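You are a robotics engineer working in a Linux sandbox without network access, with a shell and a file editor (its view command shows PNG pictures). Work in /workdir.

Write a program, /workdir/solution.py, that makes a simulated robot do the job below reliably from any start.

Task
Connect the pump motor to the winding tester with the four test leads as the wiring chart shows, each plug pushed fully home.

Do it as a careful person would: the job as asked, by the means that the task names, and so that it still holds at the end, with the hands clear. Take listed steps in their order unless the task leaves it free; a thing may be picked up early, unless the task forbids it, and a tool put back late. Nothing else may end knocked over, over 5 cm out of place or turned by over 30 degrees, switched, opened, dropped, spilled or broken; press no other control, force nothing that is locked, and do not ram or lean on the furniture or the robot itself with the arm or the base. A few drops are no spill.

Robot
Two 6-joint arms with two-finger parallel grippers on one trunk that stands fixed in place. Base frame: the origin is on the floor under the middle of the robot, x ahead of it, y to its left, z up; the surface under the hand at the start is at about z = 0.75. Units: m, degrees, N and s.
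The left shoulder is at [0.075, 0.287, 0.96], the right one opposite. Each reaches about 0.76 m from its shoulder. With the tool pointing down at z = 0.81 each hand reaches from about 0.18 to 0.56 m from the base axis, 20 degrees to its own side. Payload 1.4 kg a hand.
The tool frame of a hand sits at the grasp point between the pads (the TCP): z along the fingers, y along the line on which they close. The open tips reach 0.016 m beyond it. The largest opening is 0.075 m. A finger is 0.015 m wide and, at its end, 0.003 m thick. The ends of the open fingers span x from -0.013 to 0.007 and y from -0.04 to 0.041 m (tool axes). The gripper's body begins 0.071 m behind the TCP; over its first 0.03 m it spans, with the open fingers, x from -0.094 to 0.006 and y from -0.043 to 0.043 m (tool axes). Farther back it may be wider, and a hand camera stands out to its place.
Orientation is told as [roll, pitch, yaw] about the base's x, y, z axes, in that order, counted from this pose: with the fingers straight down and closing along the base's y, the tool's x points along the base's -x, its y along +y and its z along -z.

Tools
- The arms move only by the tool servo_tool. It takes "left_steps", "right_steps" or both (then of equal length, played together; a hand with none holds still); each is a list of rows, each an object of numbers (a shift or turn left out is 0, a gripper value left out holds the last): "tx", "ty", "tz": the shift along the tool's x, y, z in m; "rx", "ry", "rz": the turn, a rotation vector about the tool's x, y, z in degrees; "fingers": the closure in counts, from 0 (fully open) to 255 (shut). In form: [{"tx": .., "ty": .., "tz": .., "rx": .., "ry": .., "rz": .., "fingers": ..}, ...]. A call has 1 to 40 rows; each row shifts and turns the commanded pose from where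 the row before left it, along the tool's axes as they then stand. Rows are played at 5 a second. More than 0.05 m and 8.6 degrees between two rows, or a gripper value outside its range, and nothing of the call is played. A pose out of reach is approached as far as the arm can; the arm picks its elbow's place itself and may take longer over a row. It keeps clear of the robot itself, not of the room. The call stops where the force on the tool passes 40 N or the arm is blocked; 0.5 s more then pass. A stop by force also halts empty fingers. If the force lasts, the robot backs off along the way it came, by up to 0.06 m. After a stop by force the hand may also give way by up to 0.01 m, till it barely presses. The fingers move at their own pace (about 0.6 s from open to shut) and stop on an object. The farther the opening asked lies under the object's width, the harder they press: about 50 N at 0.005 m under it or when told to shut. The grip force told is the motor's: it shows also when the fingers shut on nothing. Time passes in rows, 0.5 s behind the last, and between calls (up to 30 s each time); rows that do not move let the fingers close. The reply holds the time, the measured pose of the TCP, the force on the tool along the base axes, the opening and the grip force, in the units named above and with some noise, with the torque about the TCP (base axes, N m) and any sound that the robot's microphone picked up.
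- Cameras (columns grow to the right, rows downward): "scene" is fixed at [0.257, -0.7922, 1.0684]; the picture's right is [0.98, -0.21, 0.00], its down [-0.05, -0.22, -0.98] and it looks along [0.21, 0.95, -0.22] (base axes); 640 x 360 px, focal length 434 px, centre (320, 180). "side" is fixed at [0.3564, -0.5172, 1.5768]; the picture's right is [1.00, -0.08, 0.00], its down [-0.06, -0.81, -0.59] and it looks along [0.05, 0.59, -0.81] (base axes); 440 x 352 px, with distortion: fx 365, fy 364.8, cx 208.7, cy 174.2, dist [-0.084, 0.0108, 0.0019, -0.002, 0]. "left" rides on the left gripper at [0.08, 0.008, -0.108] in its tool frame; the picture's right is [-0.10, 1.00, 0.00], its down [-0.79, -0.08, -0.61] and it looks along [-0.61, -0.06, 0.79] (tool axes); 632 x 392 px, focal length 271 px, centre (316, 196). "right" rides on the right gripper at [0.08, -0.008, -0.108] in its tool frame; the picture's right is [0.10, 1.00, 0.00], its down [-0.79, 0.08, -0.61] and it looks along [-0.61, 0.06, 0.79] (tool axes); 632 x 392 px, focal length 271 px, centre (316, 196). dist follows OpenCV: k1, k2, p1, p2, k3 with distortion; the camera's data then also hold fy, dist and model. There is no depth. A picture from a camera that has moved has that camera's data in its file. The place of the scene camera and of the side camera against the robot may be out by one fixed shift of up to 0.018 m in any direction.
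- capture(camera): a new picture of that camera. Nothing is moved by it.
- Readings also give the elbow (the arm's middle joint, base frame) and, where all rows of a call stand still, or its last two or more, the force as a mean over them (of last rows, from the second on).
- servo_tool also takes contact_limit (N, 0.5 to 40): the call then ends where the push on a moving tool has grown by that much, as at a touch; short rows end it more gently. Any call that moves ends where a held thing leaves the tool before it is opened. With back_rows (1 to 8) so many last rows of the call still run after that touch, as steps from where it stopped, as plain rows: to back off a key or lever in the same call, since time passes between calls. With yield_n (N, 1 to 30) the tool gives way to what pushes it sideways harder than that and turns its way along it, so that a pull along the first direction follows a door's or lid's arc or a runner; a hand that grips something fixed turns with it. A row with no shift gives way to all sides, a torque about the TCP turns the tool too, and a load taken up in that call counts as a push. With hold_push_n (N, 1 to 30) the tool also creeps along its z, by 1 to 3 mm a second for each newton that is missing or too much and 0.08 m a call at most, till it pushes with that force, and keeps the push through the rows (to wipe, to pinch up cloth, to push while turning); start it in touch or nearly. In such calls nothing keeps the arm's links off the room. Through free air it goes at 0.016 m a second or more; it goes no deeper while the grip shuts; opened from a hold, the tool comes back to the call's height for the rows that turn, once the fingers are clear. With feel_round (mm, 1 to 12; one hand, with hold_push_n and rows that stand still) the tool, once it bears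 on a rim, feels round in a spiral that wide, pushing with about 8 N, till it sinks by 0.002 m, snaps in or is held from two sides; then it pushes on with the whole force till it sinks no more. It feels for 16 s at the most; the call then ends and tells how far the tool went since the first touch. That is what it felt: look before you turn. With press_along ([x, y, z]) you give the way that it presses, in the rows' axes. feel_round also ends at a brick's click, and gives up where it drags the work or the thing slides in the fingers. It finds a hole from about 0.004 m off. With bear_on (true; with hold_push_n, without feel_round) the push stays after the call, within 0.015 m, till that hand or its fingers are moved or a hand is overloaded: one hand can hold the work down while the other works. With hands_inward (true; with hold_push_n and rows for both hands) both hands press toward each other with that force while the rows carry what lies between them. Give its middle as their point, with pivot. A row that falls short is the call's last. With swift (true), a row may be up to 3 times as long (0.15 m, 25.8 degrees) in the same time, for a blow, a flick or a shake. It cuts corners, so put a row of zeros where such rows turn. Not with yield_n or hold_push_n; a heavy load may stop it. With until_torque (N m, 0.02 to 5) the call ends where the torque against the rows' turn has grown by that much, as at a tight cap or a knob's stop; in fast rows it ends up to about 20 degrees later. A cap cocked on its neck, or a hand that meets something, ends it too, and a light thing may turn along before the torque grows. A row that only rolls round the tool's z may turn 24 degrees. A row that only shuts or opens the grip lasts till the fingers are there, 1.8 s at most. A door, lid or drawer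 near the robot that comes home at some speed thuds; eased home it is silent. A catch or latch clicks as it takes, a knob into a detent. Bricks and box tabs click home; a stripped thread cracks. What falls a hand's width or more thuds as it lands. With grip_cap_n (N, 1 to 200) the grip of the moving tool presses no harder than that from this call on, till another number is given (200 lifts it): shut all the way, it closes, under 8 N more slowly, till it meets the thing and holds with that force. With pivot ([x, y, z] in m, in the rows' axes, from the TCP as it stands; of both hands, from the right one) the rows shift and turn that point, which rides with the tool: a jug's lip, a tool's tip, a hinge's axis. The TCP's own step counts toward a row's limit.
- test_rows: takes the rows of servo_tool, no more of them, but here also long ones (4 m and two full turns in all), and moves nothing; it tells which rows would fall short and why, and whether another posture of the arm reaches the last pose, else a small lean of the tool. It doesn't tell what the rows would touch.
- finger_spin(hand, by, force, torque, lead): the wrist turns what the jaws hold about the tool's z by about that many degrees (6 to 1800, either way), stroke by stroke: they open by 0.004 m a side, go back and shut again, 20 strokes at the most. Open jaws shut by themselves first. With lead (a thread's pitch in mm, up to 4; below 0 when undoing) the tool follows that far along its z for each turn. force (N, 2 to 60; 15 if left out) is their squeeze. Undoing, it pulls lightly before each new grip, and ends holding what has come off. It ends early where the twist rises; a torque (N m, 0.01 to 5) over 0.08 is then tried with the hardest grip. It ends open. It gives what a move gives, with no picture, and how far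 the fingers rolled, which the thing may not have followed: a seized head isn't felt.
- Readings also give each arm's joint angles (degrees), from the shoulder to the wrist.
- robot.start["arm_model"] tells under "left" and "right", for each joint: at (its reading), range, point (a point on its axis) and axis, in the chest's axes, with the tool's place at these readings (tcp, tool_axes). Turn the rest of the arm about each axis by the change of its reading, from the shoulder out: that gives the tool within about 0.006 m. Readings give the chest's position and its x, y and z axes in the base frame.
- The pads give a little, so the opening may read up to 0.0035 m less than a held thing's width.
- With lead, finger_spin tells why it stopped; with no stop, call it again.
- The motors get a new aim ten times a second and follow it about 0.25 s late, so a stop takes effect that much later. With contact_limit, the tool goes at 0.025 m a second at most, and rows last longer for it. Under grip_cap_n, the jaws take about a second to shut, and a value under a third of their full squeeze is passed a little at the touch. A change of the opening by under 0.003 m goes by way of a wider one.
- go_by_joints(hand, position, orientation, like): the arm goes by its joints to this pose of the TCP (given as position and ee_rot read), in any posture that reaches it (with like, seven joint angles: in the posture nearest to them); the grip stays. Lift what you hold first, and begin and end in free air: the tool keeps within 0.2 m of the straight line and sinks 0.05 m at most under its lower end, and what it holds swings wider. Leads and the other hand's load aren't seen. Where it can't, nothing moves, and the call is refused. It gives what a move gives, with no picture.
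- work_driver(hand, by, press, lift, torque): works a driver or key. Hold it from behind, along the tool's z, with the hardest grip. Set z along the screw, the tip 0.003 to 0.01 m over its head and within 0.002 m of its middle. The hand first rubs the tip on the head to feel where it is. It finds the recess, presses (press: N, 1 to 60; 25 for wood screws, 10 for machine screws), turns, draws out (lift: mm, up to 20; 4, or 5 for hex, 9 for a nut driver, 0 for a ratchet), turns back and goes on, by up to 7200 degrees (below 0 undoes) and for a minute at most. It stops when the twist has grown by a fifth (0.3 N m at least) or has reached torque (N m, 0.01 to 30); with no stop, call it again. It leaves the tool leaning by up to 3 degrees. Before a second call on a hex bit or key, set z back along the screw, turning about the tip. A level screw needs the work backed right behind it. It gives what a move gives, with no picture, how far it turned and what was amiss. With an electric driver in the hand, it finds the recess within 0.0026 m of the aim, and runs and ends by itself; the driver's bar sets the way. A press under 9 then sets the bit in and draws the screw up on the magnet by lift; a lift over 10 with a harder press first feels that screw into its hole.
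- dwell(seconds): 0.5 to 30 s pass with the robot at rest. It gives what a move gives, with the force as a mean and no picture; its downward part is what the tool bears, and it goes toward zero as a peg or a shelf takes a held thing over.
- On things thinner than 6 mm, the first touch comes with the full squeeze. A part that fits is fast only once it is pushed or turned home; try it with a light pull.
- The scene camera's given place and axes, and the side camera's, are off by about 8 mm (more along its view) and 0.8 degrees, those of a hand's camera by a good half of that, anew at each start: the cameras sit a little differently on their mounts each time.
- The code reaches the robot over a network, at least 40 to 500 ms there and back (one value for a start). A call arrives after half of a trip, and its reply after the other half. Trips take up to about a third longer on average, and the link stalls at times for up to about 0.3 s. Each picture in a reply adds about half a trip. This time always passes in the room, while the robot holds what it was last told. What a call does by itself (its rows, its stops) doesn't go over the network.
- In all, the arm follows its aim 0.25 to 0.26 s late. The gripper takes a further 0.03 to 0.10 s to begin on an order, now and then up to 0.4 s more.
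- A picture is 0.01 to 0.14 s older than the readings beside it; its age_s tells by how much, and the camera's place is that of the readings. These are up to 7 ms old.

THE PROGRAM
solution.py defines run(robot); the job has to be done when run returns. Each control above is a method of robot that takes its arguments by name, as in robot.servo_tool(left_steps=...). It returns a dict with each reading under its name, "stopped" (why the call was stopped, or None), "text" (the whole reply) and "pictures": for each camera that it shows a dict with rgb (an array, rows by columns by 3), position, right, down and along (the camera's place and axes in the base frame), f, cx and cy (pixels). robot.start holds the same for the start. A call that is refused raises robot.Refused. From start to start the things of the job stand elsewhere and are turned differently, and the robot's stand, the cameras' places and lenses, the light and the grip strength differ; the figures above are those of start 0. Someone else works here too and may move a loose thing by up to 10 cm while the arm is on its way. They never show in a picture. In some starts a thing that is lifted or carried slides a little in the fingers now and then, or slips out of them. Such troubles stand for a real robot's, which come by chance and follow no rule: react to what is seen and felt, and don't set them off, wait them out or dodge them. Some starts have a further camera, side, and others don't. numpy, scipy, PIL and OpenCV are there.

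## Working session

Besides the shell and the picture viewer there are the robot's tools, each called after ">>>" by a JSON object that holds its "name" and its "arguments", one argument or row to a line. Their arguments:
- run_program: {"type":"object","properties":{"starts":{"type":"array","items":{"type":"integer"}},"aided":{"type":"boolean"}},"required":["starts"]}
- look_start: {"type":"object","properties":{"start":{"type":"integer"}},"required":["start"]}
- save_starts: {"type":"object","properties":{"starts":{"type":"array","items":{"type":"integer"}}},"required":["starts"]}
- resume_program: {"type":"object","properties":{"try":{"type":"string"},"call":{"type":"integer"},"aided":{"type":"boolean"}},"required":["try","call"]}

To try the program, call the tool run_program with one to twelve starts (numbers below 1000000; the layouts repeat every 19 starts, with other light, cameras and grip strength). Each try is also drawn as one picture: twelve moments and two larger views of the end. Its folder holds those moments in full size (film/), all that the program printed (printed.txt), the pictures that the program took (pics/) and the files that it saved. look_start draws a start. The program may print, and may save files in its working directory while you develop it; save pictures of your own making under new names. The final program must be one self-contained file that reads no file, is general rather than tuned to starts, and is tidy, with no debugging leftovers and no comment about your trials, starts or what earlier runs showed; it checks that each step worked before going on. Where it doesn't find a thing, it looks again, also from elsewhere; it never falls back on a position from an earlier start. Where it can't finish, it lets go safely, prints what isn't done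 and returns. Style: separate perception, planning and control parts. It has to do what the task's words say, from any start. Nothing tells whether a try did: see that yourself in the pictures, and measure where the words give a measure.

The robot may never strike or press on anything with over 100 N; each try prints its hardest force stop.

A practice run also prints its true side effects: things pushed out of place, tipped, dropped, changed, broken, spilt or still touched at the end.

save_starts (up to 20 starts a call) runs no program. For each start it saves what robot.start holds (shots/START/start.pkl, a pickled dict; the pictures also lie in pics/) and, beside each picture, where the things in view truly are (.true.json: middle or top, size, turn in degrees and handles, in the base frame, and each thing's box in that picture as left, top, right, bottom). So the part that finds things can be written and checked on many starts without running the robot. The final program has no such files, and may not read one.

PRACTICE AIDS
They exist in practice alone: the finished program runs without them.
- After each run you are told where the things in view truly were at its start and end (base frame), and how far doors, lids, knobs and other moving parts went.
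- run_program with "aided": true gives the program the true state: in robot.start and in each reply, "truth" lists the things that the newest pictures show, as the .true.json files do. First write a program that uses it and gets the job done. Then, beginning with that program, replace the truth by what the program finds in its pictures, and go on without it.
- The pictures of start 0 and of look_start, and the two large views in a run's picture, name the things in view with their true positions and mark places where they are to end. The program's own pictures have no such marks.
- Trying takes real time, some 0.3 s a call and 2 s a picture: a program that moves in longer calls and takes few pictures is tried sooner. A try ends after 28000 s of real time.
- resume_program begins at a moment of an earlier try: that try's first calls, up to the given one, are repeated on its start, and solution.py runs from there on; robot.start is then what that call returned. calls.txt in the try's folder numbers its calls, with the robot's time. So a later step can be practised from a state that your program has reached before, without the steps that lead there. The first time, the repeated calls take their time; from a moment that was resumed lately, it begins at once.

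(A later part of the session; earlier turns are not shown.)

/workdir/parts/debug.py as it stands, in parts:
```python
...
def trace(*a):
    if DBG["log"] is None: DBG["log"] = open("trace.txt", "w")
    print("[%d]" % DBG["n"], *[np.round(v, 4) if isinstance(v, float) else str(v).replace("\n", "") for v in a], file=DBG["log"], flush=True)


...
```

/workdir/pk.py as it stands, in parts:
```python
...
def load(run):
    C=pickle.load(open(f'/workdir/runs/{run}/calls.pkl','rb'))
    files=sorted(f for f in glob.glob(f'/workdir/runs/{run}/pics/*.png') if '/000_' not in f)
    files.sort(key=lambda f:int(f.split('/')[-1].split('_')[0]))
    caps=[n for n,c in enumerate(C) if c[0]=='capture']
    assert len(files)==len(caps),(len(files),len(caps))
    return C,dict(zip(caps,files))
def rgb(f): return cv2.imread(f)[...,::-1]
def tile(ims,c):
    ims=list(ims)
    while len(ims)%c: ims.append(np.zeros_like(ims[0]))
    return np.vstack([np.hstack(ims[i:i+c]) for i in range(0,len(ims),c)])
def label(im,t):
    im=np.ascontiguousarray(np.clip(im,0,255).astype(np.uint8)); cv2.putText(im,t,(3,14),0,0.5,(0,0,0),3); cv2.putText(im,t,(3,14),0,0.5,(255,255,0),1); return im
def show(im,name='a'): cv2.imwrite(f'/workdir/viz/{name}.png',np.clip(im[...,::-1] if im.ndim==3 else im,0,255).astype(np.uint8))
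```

```bash
cd /workdir && cat parts/plan.py; cat sm.sh fake.py pk.py an.py
```

```text
# ======================================================================================
# Planning
# ======================================================================================

PICK_GAP, HELD_GAP, FREE_GAP, SHUT_GAP = 0.030, 0.0135, 0.024, 0.002
GRIP_BACK = 0.013
HOVER = 0.008

# Short spans first, so that a finished lead hardly ever hangs low over an empty socket.
ENDS = [("red", "motor"), ("red", "tester"), ("yellow", "motor"), ("yellow", "tester"),
        ("blue", "tester"), ("blue", "motor"), ("green", "tester"), ("green", "motor")]

Layout = namedtuple("Layout", "plugs cables")
Step = namedtuple("Step", "cost end hand plug spot")


def best(cost):
    """The index of the least cost, or None if all are infinite."""
    return int(np.argmin(cost)) if np.isfinite(cost).any() else None


def shortfall(value, wanted, least):
    """A cost that grows from 0 at the wanted value to 1 at the least one and is infinite below."""
    return np.where(value < least, np.inf, np.clip((wanted - value) / (wanted - least), 0, 1) ** 2)


def combinations(*values):
    return np.array(list(itertools.product(*values)), float).T


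def hand_points(gap):
    """Points on a gripper, and spheres (x, y, z, radius) around its motor and camera."""
    points = []
    for z in (0.0165, 0.010, 0.0, -0.011, -0.022, -0.034, -0.05, -0.071):
        back, front, thickness = (np.interp(-z, -FINGER[:, 0], FINGER[:, i]) for i in (1, 2, 3))
        points += [[x, side * (gap / 2 + thickness), z, 0.0] for side in (-1, 1)
                   for x in np.linspace(back, front, 2 + int((front - back) / 0.025))]
    points += [[x, y, z, 0.0] for x in (-0.094, -0.043, 0.008) for y in (-0.05, 0, 0.05) for z in (-0.1, -0.071)]
    return np.array(points + [[-0.044, 0, -0.12, 0.036], [-0.044, 0, -0.165, 0.045], [0.087, 0, -0.117, 0.022],
                              [0.055, 0, -0.115, 0.012], [0.025, 0, -0.115, 0.012]])


def hand_spheres(gap):
    """Spheres that enclose a gripper; the first four are at its fingertips."""
    fingers = [[x, side * (gap / 2 + y), z, radius] for x, y, z, radius in (
        (-0.002, 0.002, 0.005, 0.013), (-0.012, 0.003, -0.018, 0.021), (-0.015, 0.008, -0.05, 0.028),
        (-0.06, 0.008, -0.06, 0.032)) for side in (-1, 1)]
    body = [[x, y, -0.083, 0.034] for x in (-0.068, -0.02) for y in (-0.025, 0.025)]
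    return np.vstack([fingers, body, hand_points(gap)[-5:]])


def box_distance(points, pose, low, high):
    beyond = np.abs(apply(inverse(pose), points) - np.add(low, high) / 2) - np.subtract(high, low) / 2
    return np.linalg.norm(np.maximum(beyond, 0), axis=-1) + np.minimum(beyond.max(-1), 0)


class Room:
    """What the arms have to keep clear of, and the poses that they can take in it."""

    def __init__(self, calibration):
        self.calibration = calibration
        self.plugged = set()

    def socket(self, colour, device):
        """Where a plug's face is once it is home."""
        index = SOCKETS[device].index(WIRING[colour][device])
        return apply(self.calibration.device(device), [0.0, SOCKET_Y[index], SEAT_HEIGHT[device]])

    def boxes(self, working_at):
        """The obstacles. The arcs of the plugged leads count too, except for a hand that works at a socket."""
        boxes = [(np.eye(4), *STAND_BOX)]
        for name in self.calibration.places:
            boxes += [(self.calibration.device(name), *box) for box in DEVICE_BOXES[name] + [CHART_BOX]]
        sockets = np.array([self.socket(*end) for end in self.plugged if end != working_at])
        boxes += [(np.eye(4), socket - [0.008, 0.008, 0.0], socket + [0.008, 0.008, 0.05]) for socket in sockets]
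        if len(sockets) and not working_at:
            boxes.append((np.eye(4), sockets.min(0) - [0.015, 0.03, 0.0], sockets.max(0) + [0.03, 0.03, 0.075]))
        return boxes

    def spheres(self, hand, q, on_hand):
        """Centres and radii for the arm and for these spheres of its hand."""
        calibration = self.calibration
        tool, joints, _ = calibration.kinematics[hand].chain(calibration.true_joints(hand, q))
        links = [joints[..., i, :] + share * (joints[..., i + 1, :] - joints[..., i, :])
                 for i in (1, 2) for share in (0.25, 0.5, 0.75, 1.0)] + [joints[..., 4, :]]
        centres = np.concatenate([apply(tool, on_hand[:, :3]), np.stack(links, -2)], -2)
        return centres + calibration.arms[hand][12:15], np.r_[on_hand[:, 3], [0.05] * 8, 0.04]

    def clearances(self, hand, q, gap, other=None, working_at=None):
        """The arm's distance from the table, from what stands on it, and from the other arm, which is
        given by its joints and its gap."""
        centres, radii = self.spheres(hand, q, hand_points(gap))
        table = (centres[..., 2] - radii).min(-1) - TABLE
        things = np.min([(box_distance(centres, *box) - radii).min(-1) for box in self.boxes(working_at)], 0)
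        if other is None:
            return table, things, np.ones_like(table)
        centres, radii = self.spheres(hand, q, hand_spheres(gap))
        others, sizes = self.spheres(OTHER[hand], other[0], hand_spheres(other[1]))
        apart = np.linalg.norm(centres[..., None, :] - others, axis=-1) - radii[:, None] - sizes
        return table, things, apart.min((-1, -2))

    def strain(self, hand, tools, gap, height=(0.0, -1.0), distance=(0.009, 0.002), other=None, working_at=None):
        """A cost for each tool pose: how near it takes the arm to its limits and to obstacles. `height` and
        `distance` are the wanted and the least clearance from the table and from what stands on it."""
        q, margin = self.calibration.joints(hand, tools)
        cost = shortfall(margin, 9.0, 2.0)
        within = np.isfinite(cost)
        if within.any():
            table, things, arm = self.clearances(hand, q[within], gap, other, working_at)
            cost[within] += shortfall(table, *height) + shortfall(things, *distance) + shortfall(arm, 0.05, 0.025)
        return cost

    def route(self, hand, start, goal, gap, other):
        """Joint waypoints from start to goal: straight if that is clear, else by raised detours."""
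        ends = np.array([start, goal])
        places = self.calibration.tool(hand, ends)[:, :3, 3]
        at_ends = np.array(self.clearances(hand, ends, gap, other)) - 0.002

        def cost(a, b):
            q = np.linspace(a, b, 3 + int(np.abs(b - a).max() / 4))
            away = np.linalg.norm(self.calibration.tool(hand, q)[:, None, :3, 3] - places, axis=-1)
            wanted = np.minimum((at_ends[:, None] + 0.25 * np.maximum(away - 0.02, 0)).min(-1), [[0.05], [0.03], [0.04]])
            lack = np.maximum(wanted - self.clearances(hand, q, gap, other), 0)
            return np.abs(b - a).max() + 1e4 * lack.max(1).sum() + 1e6 * (lack > np.maximum(0.6 * wanted, 0.002)).any()

        options = [(cost(start, goal), [goal])]
        if options[0][0] > np.abs(goal - start).max() + 20:
            back, aside, up = combinations((0, 0.06, 0.12), (0, 0.08), (0, 0.05, 0.11, 0.18))
            detours = []
            for q in (start, (start + goal) / 2, goal):
                tools = shifted(self.calibration.tool(hand, q), np.c_[-back, aside * SIDE[hand], up])
                vias, margin = self.calibration.joints(hand, tools)
                detours += [(cost(start, via), cost(via, goal), via) for via in vias[margin > 1.0]]
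            options += [(out + home + 10, [via, goal]) for out, home, via in detours]
            firsts = sorted(detours, key=lambda d: d[0] + 0.05 * d[1])[:5]
            lasts = sorted(detours, key=lambda d: d[1] + 0.05 * d[0])[:5]
            options += [(a[0] + cost(a[2], b[2]) + b[1] + 20, [a[2], b[2], goal]) for a in firsts for b in lasts]
        price, waypoints = min(options, key=lambda option: option[0])
        return waypoints if price < 1e6 else None


def mirrored(hand, toward, tilt, x, y, z):
    """A pose that is told for the left hand, or its mirror image for the right one."""
    return frame(hand_rotation(toward * SIDE[hand], tilt), [x, y * SIDE[hand], z])


def grasp_pose(plug, tilt, lean=0.0, skew=0.0):
    """The tool's pose with its open fingers astride a lying plug, 1 mm over the table, and the
    plug's pose in the tool's frame once they have shut."""
    toward = azimuth(plug[..., :3, 2]) + skew
    rot = hand_rotation(toward, tilt, lean)
    along = heading(toward)
    corners = finger_sections(PICK_GAP)[:, :2].reshape(-1, 3) @ np.swapaxes(rot, -1, -2)
    up = -hand_rotation(toward, 0.0, lean)[..., :, 2]
    middle = plug_middle(plug)
    rise = (TABLE + 0.001 - corners[..., 2].min(-1) - middle[..., 2]) / up[..., 2]
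    ahead = np.einsum("...ij,...j->...i", corners, along).max(-1)
    tool = frame(rot, middle + up * rise[..., None] + along * (BODY / 2 - GRIP_BACK - ahead)[..., None])
    pin = along * np.sign(np.sum(along * plug[..., :3, 2], -1, keepdims=True))
    return tool, inverse(tool) @ frame(np.stack([np.cross(up, pin), up, pin], -1), middle + pin * BODY / 2)


USUAL_HOLD = grasp_pose(lying_plug([0.0, 0.0, LYING], 0.0), 30.0)[1]


def clutter(layout, but=None):
    """Places (x, y) of all that lies on the table, but for one plug."""
    on_plug = [[x, 0.0, z] for x in (-0.005, 0.005) for z in np.arange(-BODY - RELIEF, PIN, 0.003)]
    plugs = [apply(plug, on_plug)[:, :2] for own in layout.plugs.values() for plug in own
             if but is None or np.linalg.norm(plug_middle(plug) - plug_middle(but)) > 0.01]
    return np.vstack(plugs + list(layout.cables.values()))


def crowding(plugs, places, along, across):
    """How many of the places lie within these ranges along and to either side of each lying plug."""
    offsets = places - plugs[..., None, :2, 3]
    ahead = np.sum(offsets * plugs[..., None, :2, 2], -1)
    aside = np.abs(np.sum(offsets * plugs[..., None, :2, 0], -1))
    return ((along[0] < ahead) & (ahead < along[1]) & (across[0] < aside) & (aside < across[1])).sum(-1)


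def grasp_costs(room, hand, tools):
    return room.strain(hand, tools, PICK_GAP) + room.strain(hand, shifted(tools, 0.05 * Z), PICK_GAP)


def direct_grasps(room, hand, plug):
    """Grasps after which the plug can be put in: costs, tool poses and poses in the hand."""
    tilt, lean, skew = combinations((26, 29, 32), (-10, 0, 10), (-16, -8, 0, 8, 16))
    tools, in_hand = grasp_pose(plug, tilt, lean, skew)
    return ((tilt - 31) / 7) ** 2 + (lean / 10) ** 2 + (skew / 14) ** 2 + grasp_costs(room, hand, tools), tools, in_hand


def carrying_grasps(room, hand, plug):
    """Any grasps by which the plug can be moved on the table: costs, tool poses and poses in the hand."""
    tilt, skew = combinations((-30, -15, 0, 15, 30), (-15, 0, 15, 165, 180, 195))
    tools, in_hand = grasp_pose(plug, tilt, np.zeros_like(tilt), skew)
    return ((tilt - 15) / 40) ** 2 + (wrap(2 * skew) / 35) ** 2 + grasp_costs(room, hand, tools), tools, in_hand


def upright(in_hand, face, toward):
    """The tool's pose that stands the held plug's face at this place, the fingers pointing `toward`."""
    down = in_hand[..., :3, 2]
    ahead = unit(Z - down * down[..., 2:])
    rot = turn(Z, toward) @ np.stack([ahead, np.cross(ahead, down), -down], -2)
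    return frame(rot, face - np.einsum("...ij,...j->...i", rot, in_hand[..., :3, 3]))


def standoff(home):
    """The pose in front of and above a socket, from which the hand comes and to which it leaves."""
    return shifted(home, 0.045 * Z - 0.05 * unit(home[..., :3, 2] * [1, 1, 0]))


def plan_insertion(room, hand, in_hand, end):
    """The cost and the heading of the best way for this hand to put a plug in."""
    swing = np.arange(-45.0, 46.0, 5.0)
    toward = azimuth(room.calibration.device(end[1])[:3, 0]) + swing
    home = upright(in_hand, room.socket(*end), toward)
    cost = (swing / 45) ** 2 + room.strain(hand, home, FREE_GAP, (0.03, 0.014), working_at=end)
    for tools in (shifted(home, (PIN + HOVER) * Z), standoff(home)):
        cost += room.strain(hand, tools, FREE_GAP, working_at=end)
    return cost.min(), toward[cost.argmin()]


def plan_spots(room, layout, end, plug):
    """The best places to lay a plug down so that a hand can then take it and put it in, with their costs."""
    x, y, degrees = combinations(np.arange(0.32, 0.45, 0.03), np.arange(-0.2, 0.21, 0.04), range(0, 360, 20))
    spots = lying_plug(np.c_[x, y, np.full_like(x, LYING)] + heading(degrees) * BODY / 2, degrees)
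    cost = np.full(len(spots), np.inf)
    for hand in HANDS:
        taking = plan_insertion(room, hand, USUAL_HOLD, end)[0]
        if np.isfinite(taking):
            ease = [room.strain(hand, grasp_pose(spots, 30.0, 0.0, skew)[0], PICK_GAP, distance=(0.03, 0.01))
                    for skew in (-12, 12)]
            cost = np.minimum(cost, taking + 2 * np.max(ease, 0))
    colour = end[0]
    lead = np.vstack([layout.cables[colour], plug[None, :2, 3]]).mean(0)
    cost += (angle_between(spots[:, :2, 2], spots[:, :2, 3] - lead) / 90) ** 2
    cost += (wrap(degrees - azimuth(plug[:3, 2])) / 120) ** 2 + 4 * np.linalg.norm(spots[:, :2, 3] - plug[:2, 3], axis=1)
    cost += np.minimum(0.3 * crowding(spots, clutter(layout, plug), (-0.06, 0.03), (-1, 0.035)), 4)
    order = np.argsort(cost)[:120]
    return cost[order], spots[order]


def laying_costs(room, hand, in_hand, spots):
    """The cost of laying down at each spot a plug that is held in each of these ways."""
    tools = spots @ inverse(in_hand)[..., None, :, :]
    return grasp_costs(room, hand, tools.reshape(-1, 4, 4)).reshape(tools.shape[:-2])


def plan_step(room, layout, end, setbacks):
    """The best next step toward one end of a lead: to put a loose plug in, or first to lay it elsewhere.
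    Returns None if no hand can grip a plug of this colour."""
    steps = []
    for plug in layout.plugs[end[0]]:
        crowded = min(0.5 * crowding(plug, clutter(layout, plug), (-0.04, -0.006), (0.009, 0.021)), 3)
        spot_costs, spots = plan_spots(room, layout, end, plug)
        for hand in HANDS:
            cost, _, in_hand = direct_grasps(room, hand, plug)
            cost = cost.min() + plan_insertion(room, hand, in_hand[cost.argmin()], end)[0]
            steps.append(Step(cost + crowded + setbacks[end, hand, False], end, hand, plug, None))
            cost, _, in_hand = carrying_grasps(room, hand, plug)
            few = np.argsort(cost)[:6]
            if np.isfinite(cost[few[0]]):
                cost = (cost[few, None] + laying_costs(room, hand, in_hand[few], spots)).min(0) + spot_costs
                steps.append(Step(3 + cost.min() + crowded + setbacks[end, hand, True], end, hand, plug,
                                  spots[cost.argmin()]))
    return min((step for step in steps if np.isfinite(step.cost)), key=lambda step: step.cost, default=None)


def plan_view(room, hand, socket, around, other):
    """A pose from which this hand's camera sees a socket from about this direction, past the plugs and
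    the other arm; None if there is none."""
    distance, swing, elevation, roll, beside = combinations(
        (0.17, 0.2, 0.24, 0.28), (-30, -15, 0, 15, 30), (26, 34, 42, 52), range(-180, 180, 20), (-24, 0, 24))
    back = heading(around + swing) * np.cos(np.radians(elevation))[:, None] + Z * np.sin(np.radians(elevation))[:, None]
    right = unit(np.cross(back, Z))
    rot = np.stack([right, np.cross(right, back), -back], -1) @ turn(Z, roll) @ turn(Y, beside) @ turn(X, -20.0)
    target = socket + 0.015 * Z
    tools = frame(rot, target + back * distance[:, None]) @ inverse(room.calibration.mount(hand))
    cost = 12 * distance + (swing / 30) ** 2 + ((elevation - 30) / 20) ** 2 + (beside / 60) ** 2
    cost += 2 * room.strain(hand, tools, SHUT_GAP, (0.07, 0.04), (0.04, 0.022), other)
    centres, radii = room.spheres(OTHER[hand], other[0], hand_spheres(other[1])[4:])
    plugs = [room.socket(*end) + height * Z for end in room.plugged for height in (0.006, 0.018, 0.03, 0.042)]
    for centre, radius in list(zip(centres, radii - 0.008)) + [(centre, 0.008) for centre in plugs]:
        if np.linalg.norm((centre - socket)[:2]) > 0.01:
            clear = np.linalg.norm(np.cross(back, centre - target), axis=-1) - radius
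            cost += 2 * np.clip(1 - clear / 0.012, 0, 1) * (back @ (centre - target) > 0)
    index = best(cost)
    return None if index is None else tools[index]
#!/bin/sh
# short summary of runs
for d in "$@"; do echo "== $d"; grep -E "STEP|SETBACK|CRASH|END|pushed|passed its limit|left the tool|leaves|thud|laid|blocked" runs/$d/trace.txt | sed -E 's/array//g; s/np.float64//g; s/ +/ /g' | cut -c1-${W:-130}; done
import os; os.environ['OMP_NUM_THREADS']='1'; os.environ['OPENBLAS_NUM_THREADS']='1'
import pickle,sys,numpy as np,time,json,glob
from solution import *
def setup(run='007_start0'):
    C=pickle.load(open(f'runs/{run}/calls.pkl','rb')); st=C[0][2]
    class R: start=st
    J=Job(R)
    line=[l for l in open(f'runs/{run}/trace.txt') if 'survey' in l][0]
    d=eval('['+line.split('survey ')[1].split("} [")[0].rstrip().rstrip('}').replace('} {','},{').replace('array','np.array')+'}]')
    J.calibration.places,J.calibration.arms=d
    return J
if __name__=='__main__':
    J=setup(); cal,room=J.calibration,J.room
    for h in HANDS:
        for p in J.SURVEY+J.WIDER_SURVEY+J.LOOKOUTS+[J.REST]:
            q,m=cal.joints(h,mirrored(h,*p)); print(h,p,q.round(),m.round(),np.round(room.clearances(h,q,0.075,(cal.joints(OTHER[h],mirrored(OTHER[h],*p))[0],0.075)),3))
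    for my in (0.15,0.2,0.25):
        cal.places['motor'][1]=my; cal.places['tester'][1]=my-0.3; room.plugged=set()
        for end in ENDS:
            for h in HANDS:
                t=time.time(); k,tw=plan_insertion(room,h,USUAL_HOLD,end); o=''
                if np.isfinite(k):
                    s=room.socket(*end); home=upright(USUAL_HOLD,s,tw); q=cal.joints(h,shifted(home,PIN*Z))[0]; w=OTHER[h]
                    v=plan_view(room,w,s,tw+110*SIDE[w],(q,HELD_GAP))
                    if v is not None:
                        e=(v@cal.mount(w))[:3,3]-s-0.015*Z; qw=cal.joints(w,v)[0]
                        r=room.route(w,cal.joints(w,mirrored(w,*J.REST))[0],qw,SHUT_GAP,(cal.joints(h,standoff(home))[0],HELD_GAP))
                        o=(np.linalg.norm(e).round(2),wrap(azimuth(e)-tw).round(),(90-angle_between(e,Z)).round(),v[:3,3].round(2),np.round(room.clearances(w,qw,SHUT_GAP,(q,HELD_GAP)),3),r and len(r))
                    else: o='NO VIEW'
                print(my,end,h,np.round(k,2),tw.round(),*o,round(time.time()-t,2))
            room.plugged.add(end)
import pickle,glob,re,numpy as np,cv2,json
def load(run):
    C=pickle.load(open(f'/workdir/runs/{run}/calls.pkl','rb'))
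    files=sorted(f for f in glob.glob(f'/workdir/runs/{run}/pics/*.png') if '/000_' not in f)
    files.sort(key=lambda f:int(f.split('/')[-1].split('_')[0]))
    caps=[n for n,c in enumerate(C) if c[0]=='capture']
    assert len(files)==len(caps),(len(files),len(caps))
    return C,dict(zip(caps,files))
def rgb(f): return cv2.imread(f)[...,::-1]
def tile(ims,c):
    ims=list(ims)
    while len(ims)%c: ims.append(np.zeros_like(ims[0]))
    return np.vstack([np.hstack(ims[i:i+c]) for i in range(0,len(ims),c)])
def label(im,t):
    im=np.ascontiguousarray(np.clip(im,0,255).astype(np.uint8)); cv2.putText(im,t,(3,14),0,0.5,(0,0,0),3); cv2.putText(im,t,(3,14),0,0.5,(255,255,0),1); return im
def show(im,name='a'): cv2.imwrite(f'/workdir/viz/{name}.png',np.clip(im[...,::-1] if im.ndim==3 else im,0,255).astype(np.uint8))
import pickle,numpy as np,sys,re,glob
from solution import *
np.set_printoptions(precision=1,suppress=True,linewidth=220,sign='+')
for run in sys.argv[1:]:
    C=pickle.load(open(f'runs/{run}/calls.pkl','rb')); L=open(f'runs/{run}/trace.txt').read().split('\n')
    line=[l for l in L if 'survey' in l][0]
    P=eval(line.split('survey ')[1].split('} {')[0].replace('array','np.array')+'}')
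    my=np.round(P['motor'][1]/0.05)*0.05; mx=np.round((P['motor'][0]-0.002)/0.05)*0.05+0.002
    dev={'motor':np.array([mx,my,0.7988]),'tester':np.array([mx+0.0072,my-0.3,0.807])}
    print('==',run,P['motor'][:2]*1000,mx,my)
    for l in L:
        m=re.match(r'\[(\d+)\] (\w+)',l)
        if not m: continue
        n,k=int(m[1]),m[2]
        if k=='STEP': end=eval(re.search(r"\('.*?'\)",l)[0]); hand='left' if ' left ' in l else 'right'; first=None
        if k=='watch':
            v=[float(x) for x in re.findall(r'-?\d+\.\d*(?:e-?\d+)?',l.split('watch')[1])]
            s=dev[end[1]]+[0,SOCKET_Y[SOCKETS[end[1]].index(WIRING[end[0]][end[1]])],0]
            T=[t for t in C[n][2].get('truth',[]) if t['name']==end[0]+' test plug']
            t=min(T,key=lambda t:np.linalg.norm(np.array(t['centre'])-s)) if T else None
            est=np.array(v[8:11])-0.024*np.array(v[11:14])
            w=(n,'vis %.2f agr %.2f'%(v[6],v[7]),'est tip',np.array(v[8:11])*1000,'dir',np.degrees(v[11:13]),'true-est centre',t and (np.array(t['centre'])-s-est)*1000,'tilt',t and t['tilt'],'anch',anch)
            if first is None: first=np.array(v[:3])*1000
        if k=='plate': anch=l.split()[-1][:4]
        if k=='pushed' and 'servo' not in l and w:
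            print(end[0][:3],end[1][:3],hand[0],l.split()[2][0],*w,'first',first); w=None; first=None
```

```bash
cd /workdir && cat > t24.py <<'EOF'
import pk,re,sys,numpy as np,cv2
ims=[]
for run in sys.argv[1:]:
    C,F=pk.load(run); L=open(f'runs/{run}/trace.txt').read().split('\n')
    prev=None
    for l in L:
        m=re.match(r'\[(\d+)\] (\w+)',l)
        if not m: continue
        n,k=int(m[1]),m[2]
        if k=='hold' and prev=='pushed':
            ims.append(pk.label(cv2.resize(pk.rgb(F[n])[120:392,60:570],None,fx=1,fy=1),f'{run} {n}'))
        prev=k
print(len(ims))
pk.show(pk.tile(ims[::max(1,len(ims)//12)][:12],3))
EOF
python3 t24.py 009_start0 009_start1 009_start2; sed -n 1,110p runs/009_start0/trace.txt | cut -c1-260 | sed -n 45,110p
```

```text
32
[23] loose red [0.3144 0.0356 0.7567] -73.8268 1.5932
[23] loose red [0.3564 0.0488 0.7565] -73.025 1.5832
[23] loose blue [ 0.3462 -0.1212  0.7566] 95.7712 1.596
[23] loose blue [ 0.3029 -0.1255  0.7568] 95.4951 1.591
[23] loose yellow [0.46   0.0732 0.7565] -89.8763 1.5743
[23] loose yellow [0.4159 0.0729 0.7565] -90.4141 1.5512
[23] loose green [ 0.4056 -0.018   0.7567] 59.6807 1.6
[23] loose green [ 0.4422 -0.0418  0.7569] 60.0417 1.5884
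[23] STEP 1.4255 ('red', 'motor') right [0.3144 0.0356 0.7567] False
[24]   servo ['left'] 7  t 37.6 [([0.2851, 0.341, 0.997], [1.3, -0.6, 1.3], 0.0749)]  
[25]   servo ['right'] 15  t 41.4 [([0.3006, 0.0682, 0.8013], [-1.9, -4.3, 0.5], 0.0304)]  
[26]   capture right []
[26] hover [0.3145 0.0346 0.7576] -73.2634 [ 0.0001 -0.001   0.    ]
[27]   servo ['right'] 1  t 43.0 [([0.2994, 0.0686, 0.7848], [-0.9, -2.2, 0.7], 0.0304)]  
[28]   servo ['right'] 7 {'contact_limit': 5} t 45.0 [([0.2995, 0.067, 0.773], [-0.3, -3.1, 0.1], 0.0304)] stopped in row 6 (right hand): the force on the tool changed by as much as was asked; the commanded  
[29]   servo ['right'] 4 {'contact_limit': 5} t 46.2 [([0.2993, 0.0669, 0.773], [-1.3, -5.0, 1.1], 0.0304)] stopped in row 2 (right hand): the force on the tool changed by as much as was asked; the commanded  
[29] touch 0.0067 [ 0.0004 -0.0019  0.0067]
[30]   servo ['right'] 1  t 47.4 [([0.2997, 0.0694, 0.7742], [-0.5, -3.5, 0.6], 0.0304)]  
[31]   servo ['right'] 1  t 48.6 [([0.2996, 0.0686, 0.7747], [-0.7, 1.3, 0.8], 0.0133)]  
[32]   servo ['right'] 4  t 50.2 [([0.2991, 0.0681, 0.8236], [0.5, 3.8, 0.2], 0.0133)]  
[33]   capture right [('r', (0.316, 0.049, 0.805), -156.0, 91)]
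[33] hold 0.0133 [-0.0008 -0.0005 -0.0008  0.1192 -0.0625 -0.104 ] 0.9206 0.9876
[34]   servo ['right'] 20  t 56.2 [([0.4919, 0.167, 0.8799], [0.1, -0.7, 0.4], 0.0133)]  
[35]   servo ['left'] 10  t 59.3 [([0.5218, 0.2921, 0.8687], [-3.1, -1.3, 0.1], 0.0023)]  
[36]   capture right [('r', (0.355, 0.059, 0.756), 145.0, 90), ('r', (0.507, 0.165, 0.851), 118.0, 8)]
[36] hold 0.0133 [ 0.0004 -0.0014  0.0007 -0.0479  0.0317 -0.0025] 0.9333 0.7325
[37]   servo ['right'] 3  t 61.2 [([0.5362, 0.1855, 0.8594], [-4.1, -5.2, 0.2], 0.0133)]  
[38]   capture left [('r', (0.552, 0.184, 0.832), 112.0, 4)]
[38] plate left motor 0.9511
[38] anchor left [ 0.0007  0.001  -0.0013  0.0117  0.0005  0.0002]
[38] watch [-0.0005 -0.0005  0.0006 -0.0819  0.0014  0.0049] 0.4382 1.0 tip [-0.0007  0.0014  0.0076] [-0.0724 -0.0268 -0.997 ]
[39]   servo ['right'] 1  t 63.4 [([0.5352, 0.181, 0.8516], [3.8, 4.9, -2.6], 0.0133)]  
[40]   servo ['right'] 1  t 64.4 [([0.5342, 0.1837, 0.8536], [3.8, 3.3, -1.7], 0.0133)]  
[41]   capture left [('r', (0.35, 0.063, 0.757), 141.0, 90), ('r', (0.554, 0.179, 0.825), 112.0, 0)]
[41] plate left motor 0.957
[41] anchor left [ 0.0007  0.0008 -0.0013  0.0111  0.002  -0.0004]
[41] watch [-0.0004 -0.     -0.0002 -0.0004 -0.0021 -0.0039] 0.457 0.9884 tip [-0.0003  0.0012  0.0027] [-0.0033  0.0054 -1.    ]
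[42]   servo ['right'] 3 {'hold_push_n': 20, 'feel_round': 4} t 84.3 [([0.5401, 0.185, 0.8418], [2.6, 4.0, 7.3], 0.0129)]  ['the right tool went since the first touch: [0.0002, -0.0007, -0.0026]']
[42] pushed False [ 0.0065  0.0017 -0.0128]
[43]   servo ['right'] 3 {'hold_push_n': 28, 'feel_round': 1} t 101.4 [([0.5387, 0.186, 0.8403], [1.1, 1.5, 10.7], 0.0129)]  ['the right tool went since the first touch: [-0.0002, 0.0003, -0.0003]']
[43] pushed False [ 0.0051  0.0027 -0.0141]
[44]   servo ['right'] 2  t 102.6 [([0.5338, 0.1849, 0.8449], [0.0, -1.2, 4.9], 0.0129)]  
[45]   capture right [('r', (0.35, 0.064, 0.756), 141.0, 90), ('r', (0.555, 0.181, 0.822), 114.0, 2)]
[45] hold 0.0129 [ 0.0008 -0.0015 -0.0001  0.0035  0.0279  0.0102] 0.9292 0.8672
[46]   servo ['right'] 1  t 104.2 [([0.5321, 0.1803, 0.8477], [-2.2, -2.6, 3.1], 0.0129)]  
[47]   servo ['right'] 1  t 105.3 [([0.5296, 0.1799, 0.8501], [3.3, 3.7, 3.0], 0.0129)]  
[48]   servo ['right'] 1  t 106.3 [([0.5324, 0.1795, 0.852], [2.6, 5.9, -1.8], 0.0129)]  
[49]   capture left [('r', (0.547, 0.176, 0.822), 113.0, 6)]
[49] plate left motor 0.9532
[49] anchor left [ 0.0003 -0.0005 -0.0001  0.0077  0.0021 -0.0017]
[49] watch [-0.0006  0.0001  0.0022 -0.0624 -0.001  -0.0107] 0.4934 0.9973 tip [-0.0056 -0.0056 -0.0021] [-0.0849 -0.0444 -0.9954]
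[50]   servo ['right'] 1  t 108.2 [([0.5328, 0.1828, 0.8534], [3.3, 4.1, -1.6], 0.0129)]  
[51]   servo ['right'] 1  t 109.2 [([0.5349, 0.1843, 0.8585], [-1.7, -0.9, 0.4], 0.0129)]  
[52]   servo ['right'] 1  t 110.2 [([0.5329, 0.1833, 0.8558], [3.4, 3.1, -1.8], 0.0129)]  
[53]   capture left [('r', (0.553, 0.179, 0.827), 112.0, 1)]
[53] plate left motor 0.9561
[53] anchor left [ 0.0004 -0.0004 -0.      0.008   0.0019  0.0003]
[53] watch [-0.0001  0.0006 -0.0027 -0.0206  0.0002  0.0007] 0.4536 0.9943 tip [-0.0018 -0.0001  0.0047] [-0.0196 -0.01   -0.9998]
[54]   servo ['right'] 1  t 112.0 [([0.5333, 0.1821, 0.8507], [2.4, 2.3, -0.5], 0.0129)]  
[55]   servo ['right'] 1  t 113.1 [([0.5338, 0.1828, 0.8534], [-0.1, -0.1, -0.6], 0.0129)]  
[56]   capture left [('r', (0.554, 0.178, 0.825), 112.0, 1)]
[56] plate left motor 0.9562
[56] anchor left [ 0.0005 -0.0004 -0.0001  0.0077  0.0019 -0.0001]
[56] watch [-0.0004 -0.0002 -0.0007  0.0004 -0.0015 -0.0001] 0.4463 0.9912 tip [-0.0002  0.0001  0.0031] [-0.0032  0.0006 -1.    ]
[57]   servo ['right'] 3 {'hold_push_n': 20, 'feel_round': 5} t 132.5 [([0.539, 0.1804, 0.84], [-2.7, -1.7, 11.3], 0.0129)]  ['the right tool went since the first touch: [-0.0004, -0.0036, -0.0027]']
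[57] pushed False [ 0.0057 -0.002  -0.0144]
```

View /workdir/viz/a.png

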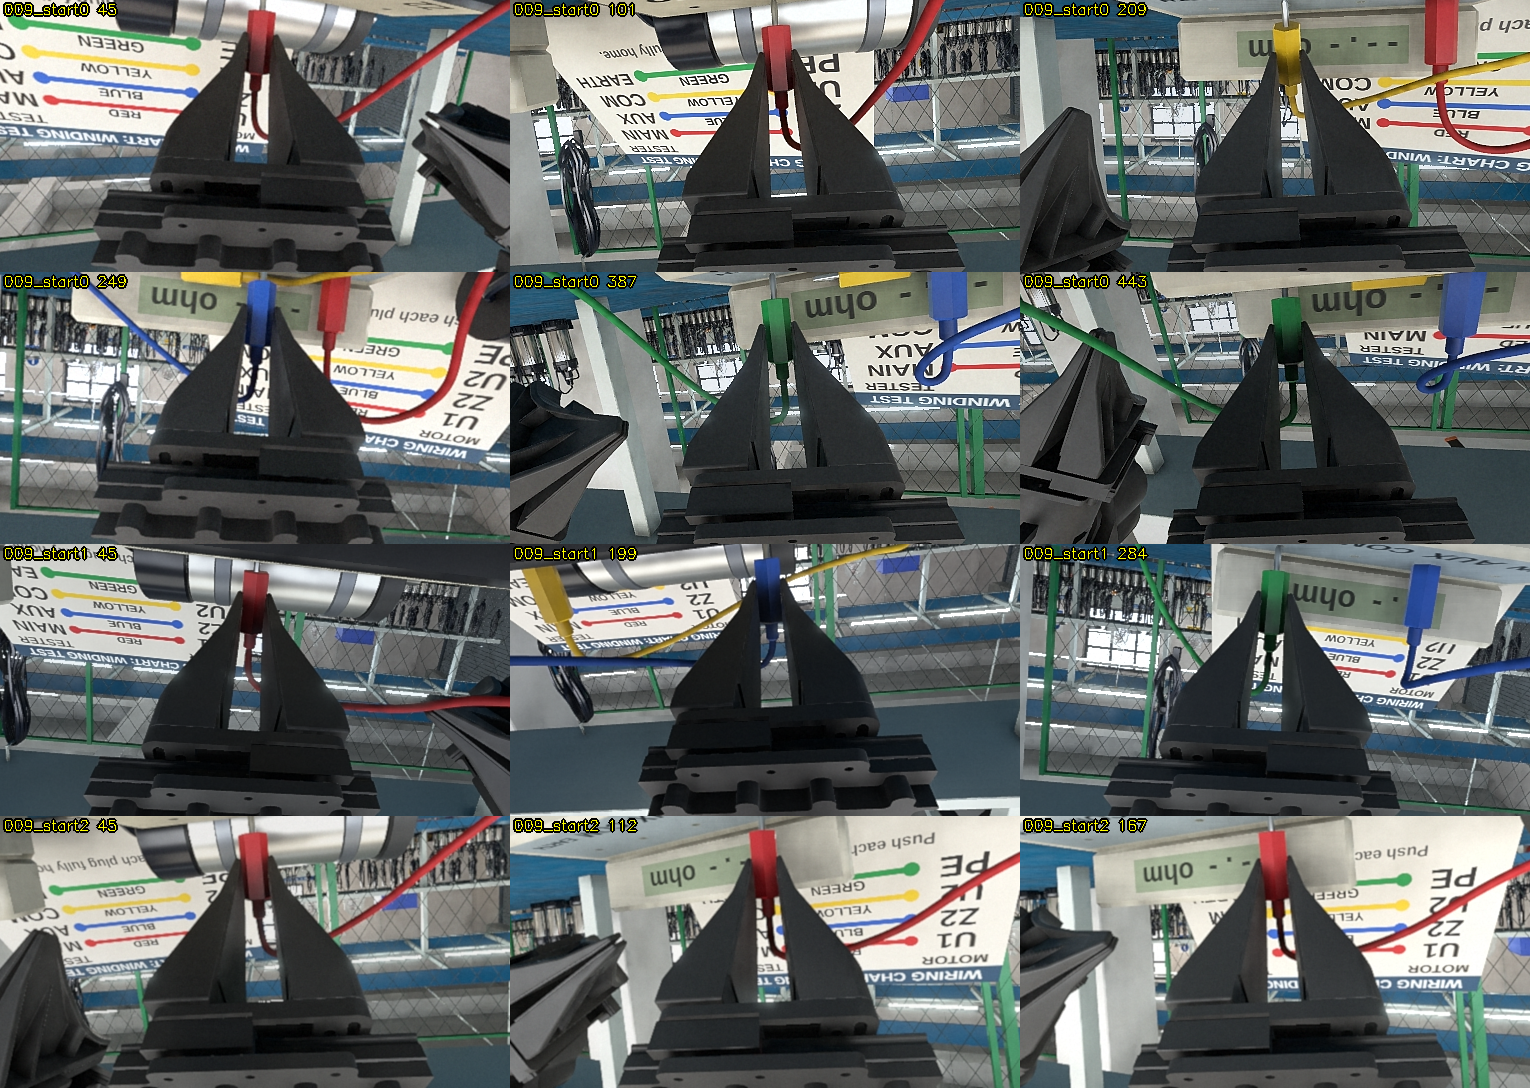

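```bash
cd /workdir && sed -i 's/\[120:392,60:570\],None,fx=1,fy=1)/[30:200,190:445][::-1,::-1],None,fx=2,fy=2,interpolation=cv2.INTER_CUBIC)/' t24.py && python3 t24.py 009_start0 009_start1 009_start2
```

```text
32
```

View /workdir/viz/a.png

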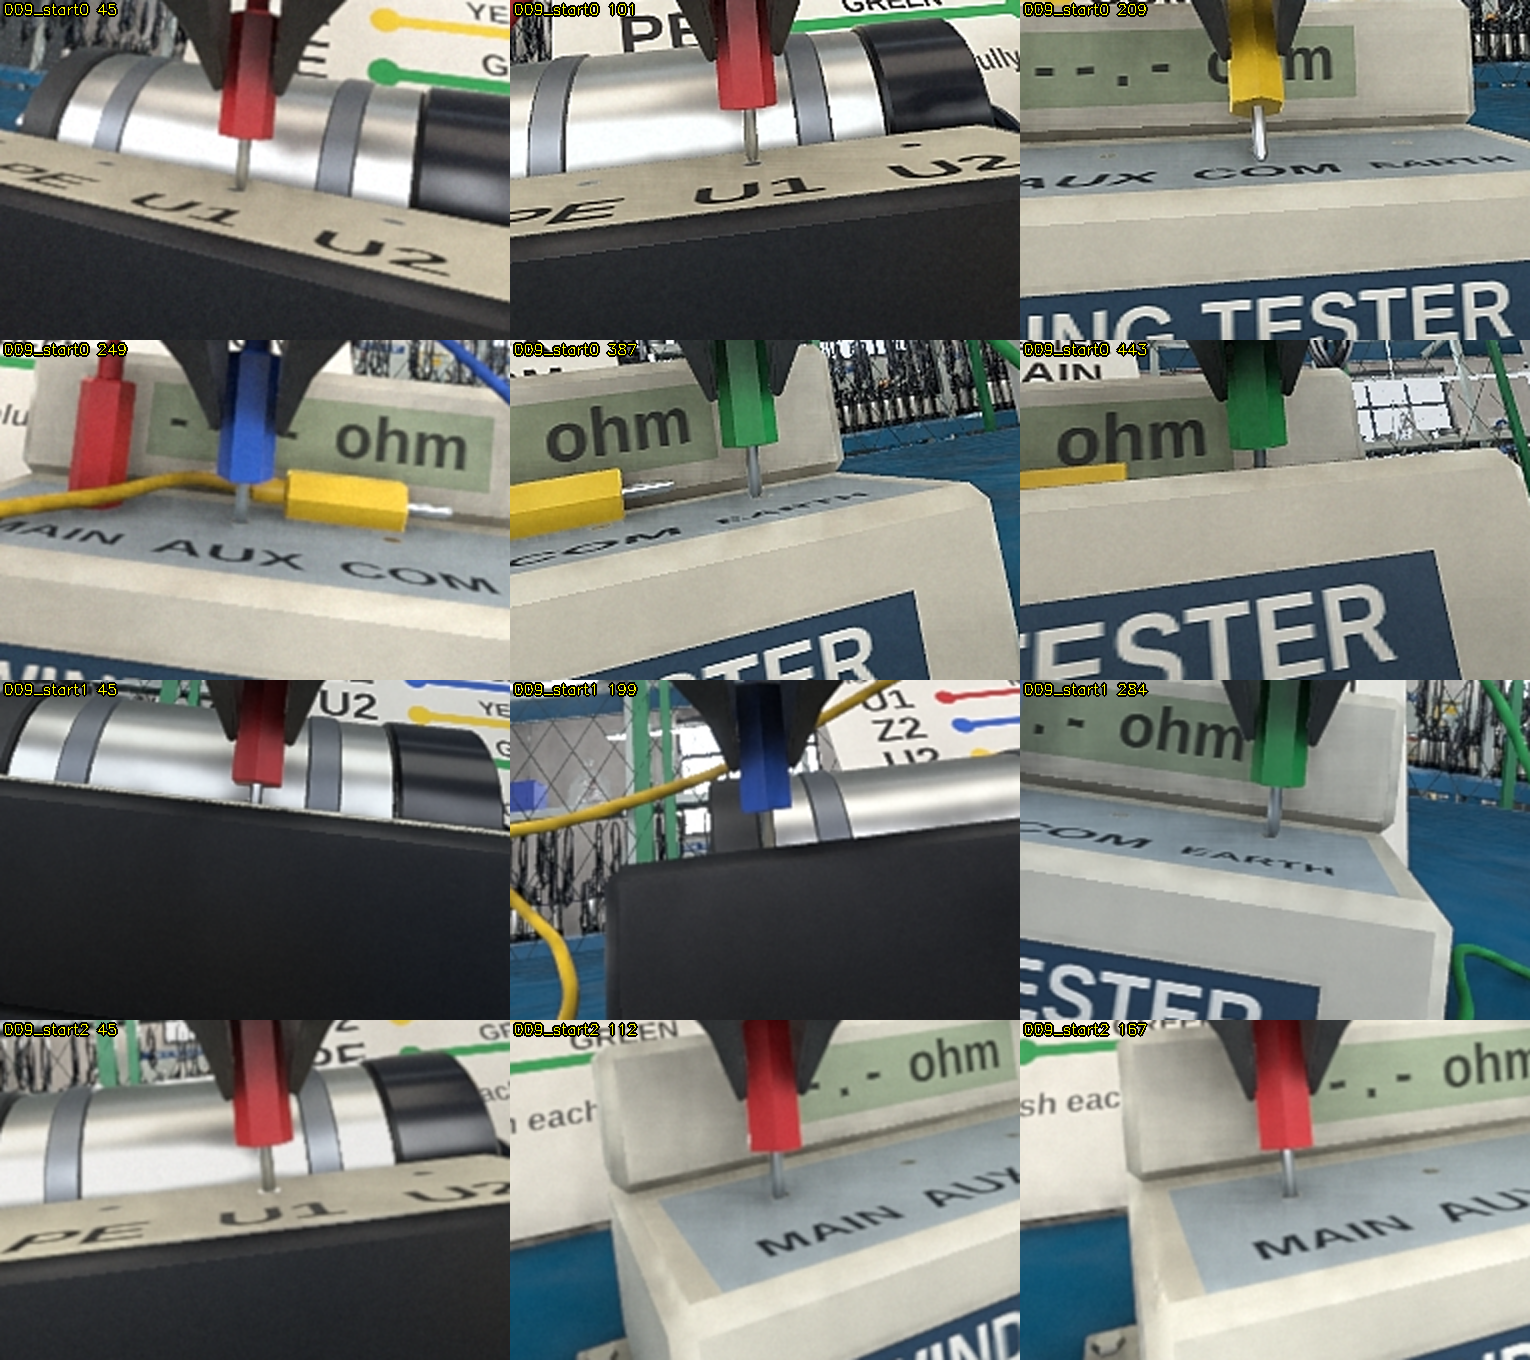

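```bash
cd /workdir && cat t23.py | head -50; python3 - <<'EOF'
import pickle
C=pickle.load(open('runs/009_start0/calls.pkl','rb'))
print(C[28][2]['text']); print(C[42][2]['text']); print(C[0][2].keys()); print(C[38][2]['truth'][:3])
import collections
print(collections.Counter((c[2].get('stopped') or '')[15:] for c in C))
EOF
```

```text
import pickle,numpy as np,sys
from solution import *
np.set_printoptions(precision=1,suppress=True,linewidth=220,sign='+')
C=pickle.load(open(f'runs/{sys.argv[1]}/calls.pkl','rb')); st=C[0][2]; h=sys.argv[2]
cmd=reported_pose(st,h); last=st
for n,(name,k,r) in enumerate(C):
    if name!='servo_tool': continue
    if h+'_steps' in k:
        m0=reported_pose(last,h); m1=reported_pose(r,h); D=np.eye(4)
        for row in k[h+'_steps']: D=D@twist(np.array([row.get(a,0) for a in('tx','ty','tz','rx','ry','rz')])*np.r_[1,1,1,[np.pi/180]*3])
        cmd=cmd@D
        def diff(a,b): return (a-b)[:3,3]*1000, np.degrees(Rotation.from_matrix(a[:3,:3]@b[:3,:3].T).as_rotvec())
        if int(sys.argv[3])<=n<=int(sys.argv[4]): print(n,len(k[h+'_steps']),'move',((m0@D)-m0)[:3,3]*1000,'H1',*diff(m1,cmd),'H2',*diff(m1,m0@D),'F',r[h+'_wrist_force'],'STOP' if r['stopped'] else '','PUSH' if 'hold_push_n' in k else '')
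        if r['stopped'] or 'hold_push_n' in k: cmd=m1
    last=r
clock: 45.0
left_position: [0.285, 0.3413, 0.9969]
left_ee_rot: [-0.3, 0.7, 3.1]
left_wrist_force: [-0.3, 1.2, -0.2]
left_moment: [0.02, 0.01, 0.01]
left_finger_gap: 0.0749
left_finger_force: 0.1
left_joint angles: [-9.3, 0.8, 0.0, 100.1, 79.9, 89.8, -6.2]
left_elbow: [0.083, 0.304, 1.2241]
right_position: [0.2995, 0.067, 0.773]
right_ee_rot: [-13.7, 27.8, 109.0]
right_wrist_force: [-0.3, -3.1, 0.1]
right_moment: [0.03, -0.02, 0.02]
right_finger_gap: 0.0304
right_finger_force: 0.1
right_joint angles: [70.3, 70.6, 0.0, 51.6, 71.2, 117.8, -38.7]
right_elbow: [0.1511, -0.047, 1.0469]
right joints allow a turn about the tool's z of: [80.0, -80.0]
chest position: [0.0, -0.0, 0.9601]
chest axes: [[1.0, 0.0, 0.0], [0.0, 1.0, 0.0], [0.0, 0.0, 1.0]]
stopped in row 6 (right hand): the force on the tool changed by as much as was asked; the commanded pose now lies on the row's line, as far along as the tool got
clock: 84.3
left_position: [0.522, 0.2923, 0.8685]
left_ee_rot: [-63.3, 6.7, 22.8]
left_wrist_force: [-0.8, -0.2, 0.6]
left_mean force: [-0.61, -0.36, 0.22]
left_moment: [0.0, 0.01, -0.01]
left_finger_gap: 0.0023
left_finger_force: 0.0
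left_joint angles: [-18.3, 56.4, 0.0, 69.4, 51.8, 26.5, 10.2]
left_elbow: [0.2881, 0.375, 1.1059]
right_position: [0.5401, 0.185, 0.8418]
right_ee_rot: [22.8, -71.5, -5.2]
right_wrist_force: [2.6, 4.0, 7.3]
right_mean force: [-0.63, -0.55, 8.04]
right_moment: [0.1, -0.16, -0.02]
right_finger_gap: 0.0129
right_finger_force: 50.4
right_joint angles: [51.6, 64.6, 0.0, 66.5, -21.1, 121.3, 18.1]
right_elbow: [0.2211, -0.0971, 1.0729]
right joints allow a turn about the tool's z of: [100.0, -140.0]
the right tool went since the first touch: [0.0002, -0.0007, -0.0026]
chest position: [-0.0001, -0.0, 0.9601]
chest axes: [[1.0, 0.0, 0.0001], [0.0, 1.0, 0.0], [-0.0001, 0.0, 1.0]]
dict_keys(['stopped', 'text', 'clock', 'left_position', 'left_ee_rot', 'left_wrist_force', 'left_moment', 'left_finger_gap', 'left_finger_force', 'left_joint angles', 'left_elbow', 'right_position', 'right_ee_rot', 'right_wrist_force', 'right_moment', 'right_finger_gap', 'right_finger_force', 'right_joint angles', 'right_elbow', 'chest position', 'chest axes', 'truth', 'pictures', 'arm_model'])
[{'name': 'red test lead', 'centre': [0.492, 0.223, 0.805], 'corners': [[0.374, 0.085, 0.757], [0.374, 0.085, 0.757], [0.572, 0.244, 0.888], [0.486, 0.306, 0.776]], 'top_z': 0.901}, {'name': 'red test plug', 'centre': [0.552, 0.184, 0.832], 'size': [0.015, 0.013, 0.048], 'yaw': 112.0, 'tilt': 4, 'foot_top_z': [0.808, 0.856]}, {'name': 'red test plug', 'centre': [0.355, 0.059, 0.756], 'size': [0.015, 0.013, 0.048], 'yaw': 145.0, 'tilt': 90, 'foot_top_z': [0.747, 0.766]}]
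Counter({'': 513, "6 (left hand): the force on the tool changed by as much as was asked; the commanded pose now lies on the row's line, as far along as the tool got": 4, '3 (left hand): it sank and bears again, or is held from two sides; the commanded pose is now the measured one': 4, "7 (left hand): the force on the tool changed by as much as was asked; the commanded pose now lies on the row's line, as far along as the tool got": 4, "2 (left hand): the force on the tool changed by as much as was asked; the commanded pose now lies on the row's line, as far along as the tool got": 3, "3 (left hand): the force on the tool changed by as much as was asked; the commanded pose now lies on the row's line, as far along as the tool got": 3, "7 (right hand): the force on the tool changed by as much as was asked; the commanded pose now lies on the row's line, as far along as the tool got": 3, '3 (right hand): it sank and bears again, or is held from two sides; the commanded pose is now the measured one': 3, "6 (right hand): the force on the tool changed by as much as was asked; the commanded pose now lies on the row's line, as far along as the tool got": 2, "2 (right hand): the force on the tool changed by as much as was asked; the commanded pose now lies on the row's line, as far along as the tool got": 2, "5 (right hand): the force on the tool changed by as much as was asked; the commanded pose now lies on the row's line, as far along as the tool got": 2, "4 (right hand): the force on the tool changed by as much as was asked; the commanded pose now lies on the row's line, as far along as the tool got": 2, '2 (left hand): the held thing left the tool; the commanded pose is now the measured one': 1, '3 (left hand): the force on the tool passed its limit at 45 N (the readings are from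 after the stop); the commanded pose is now the measured one': 1, "4 (left hand): the force on the tool changed by as much as was asked; the commanded pose now lies on the row's line, as far along as the tool got": 1, "5 (left hand): the force on the tool changed by as much as was asked; the commanded pose now lies on the row's line, as far along as the tool got": 1})
```

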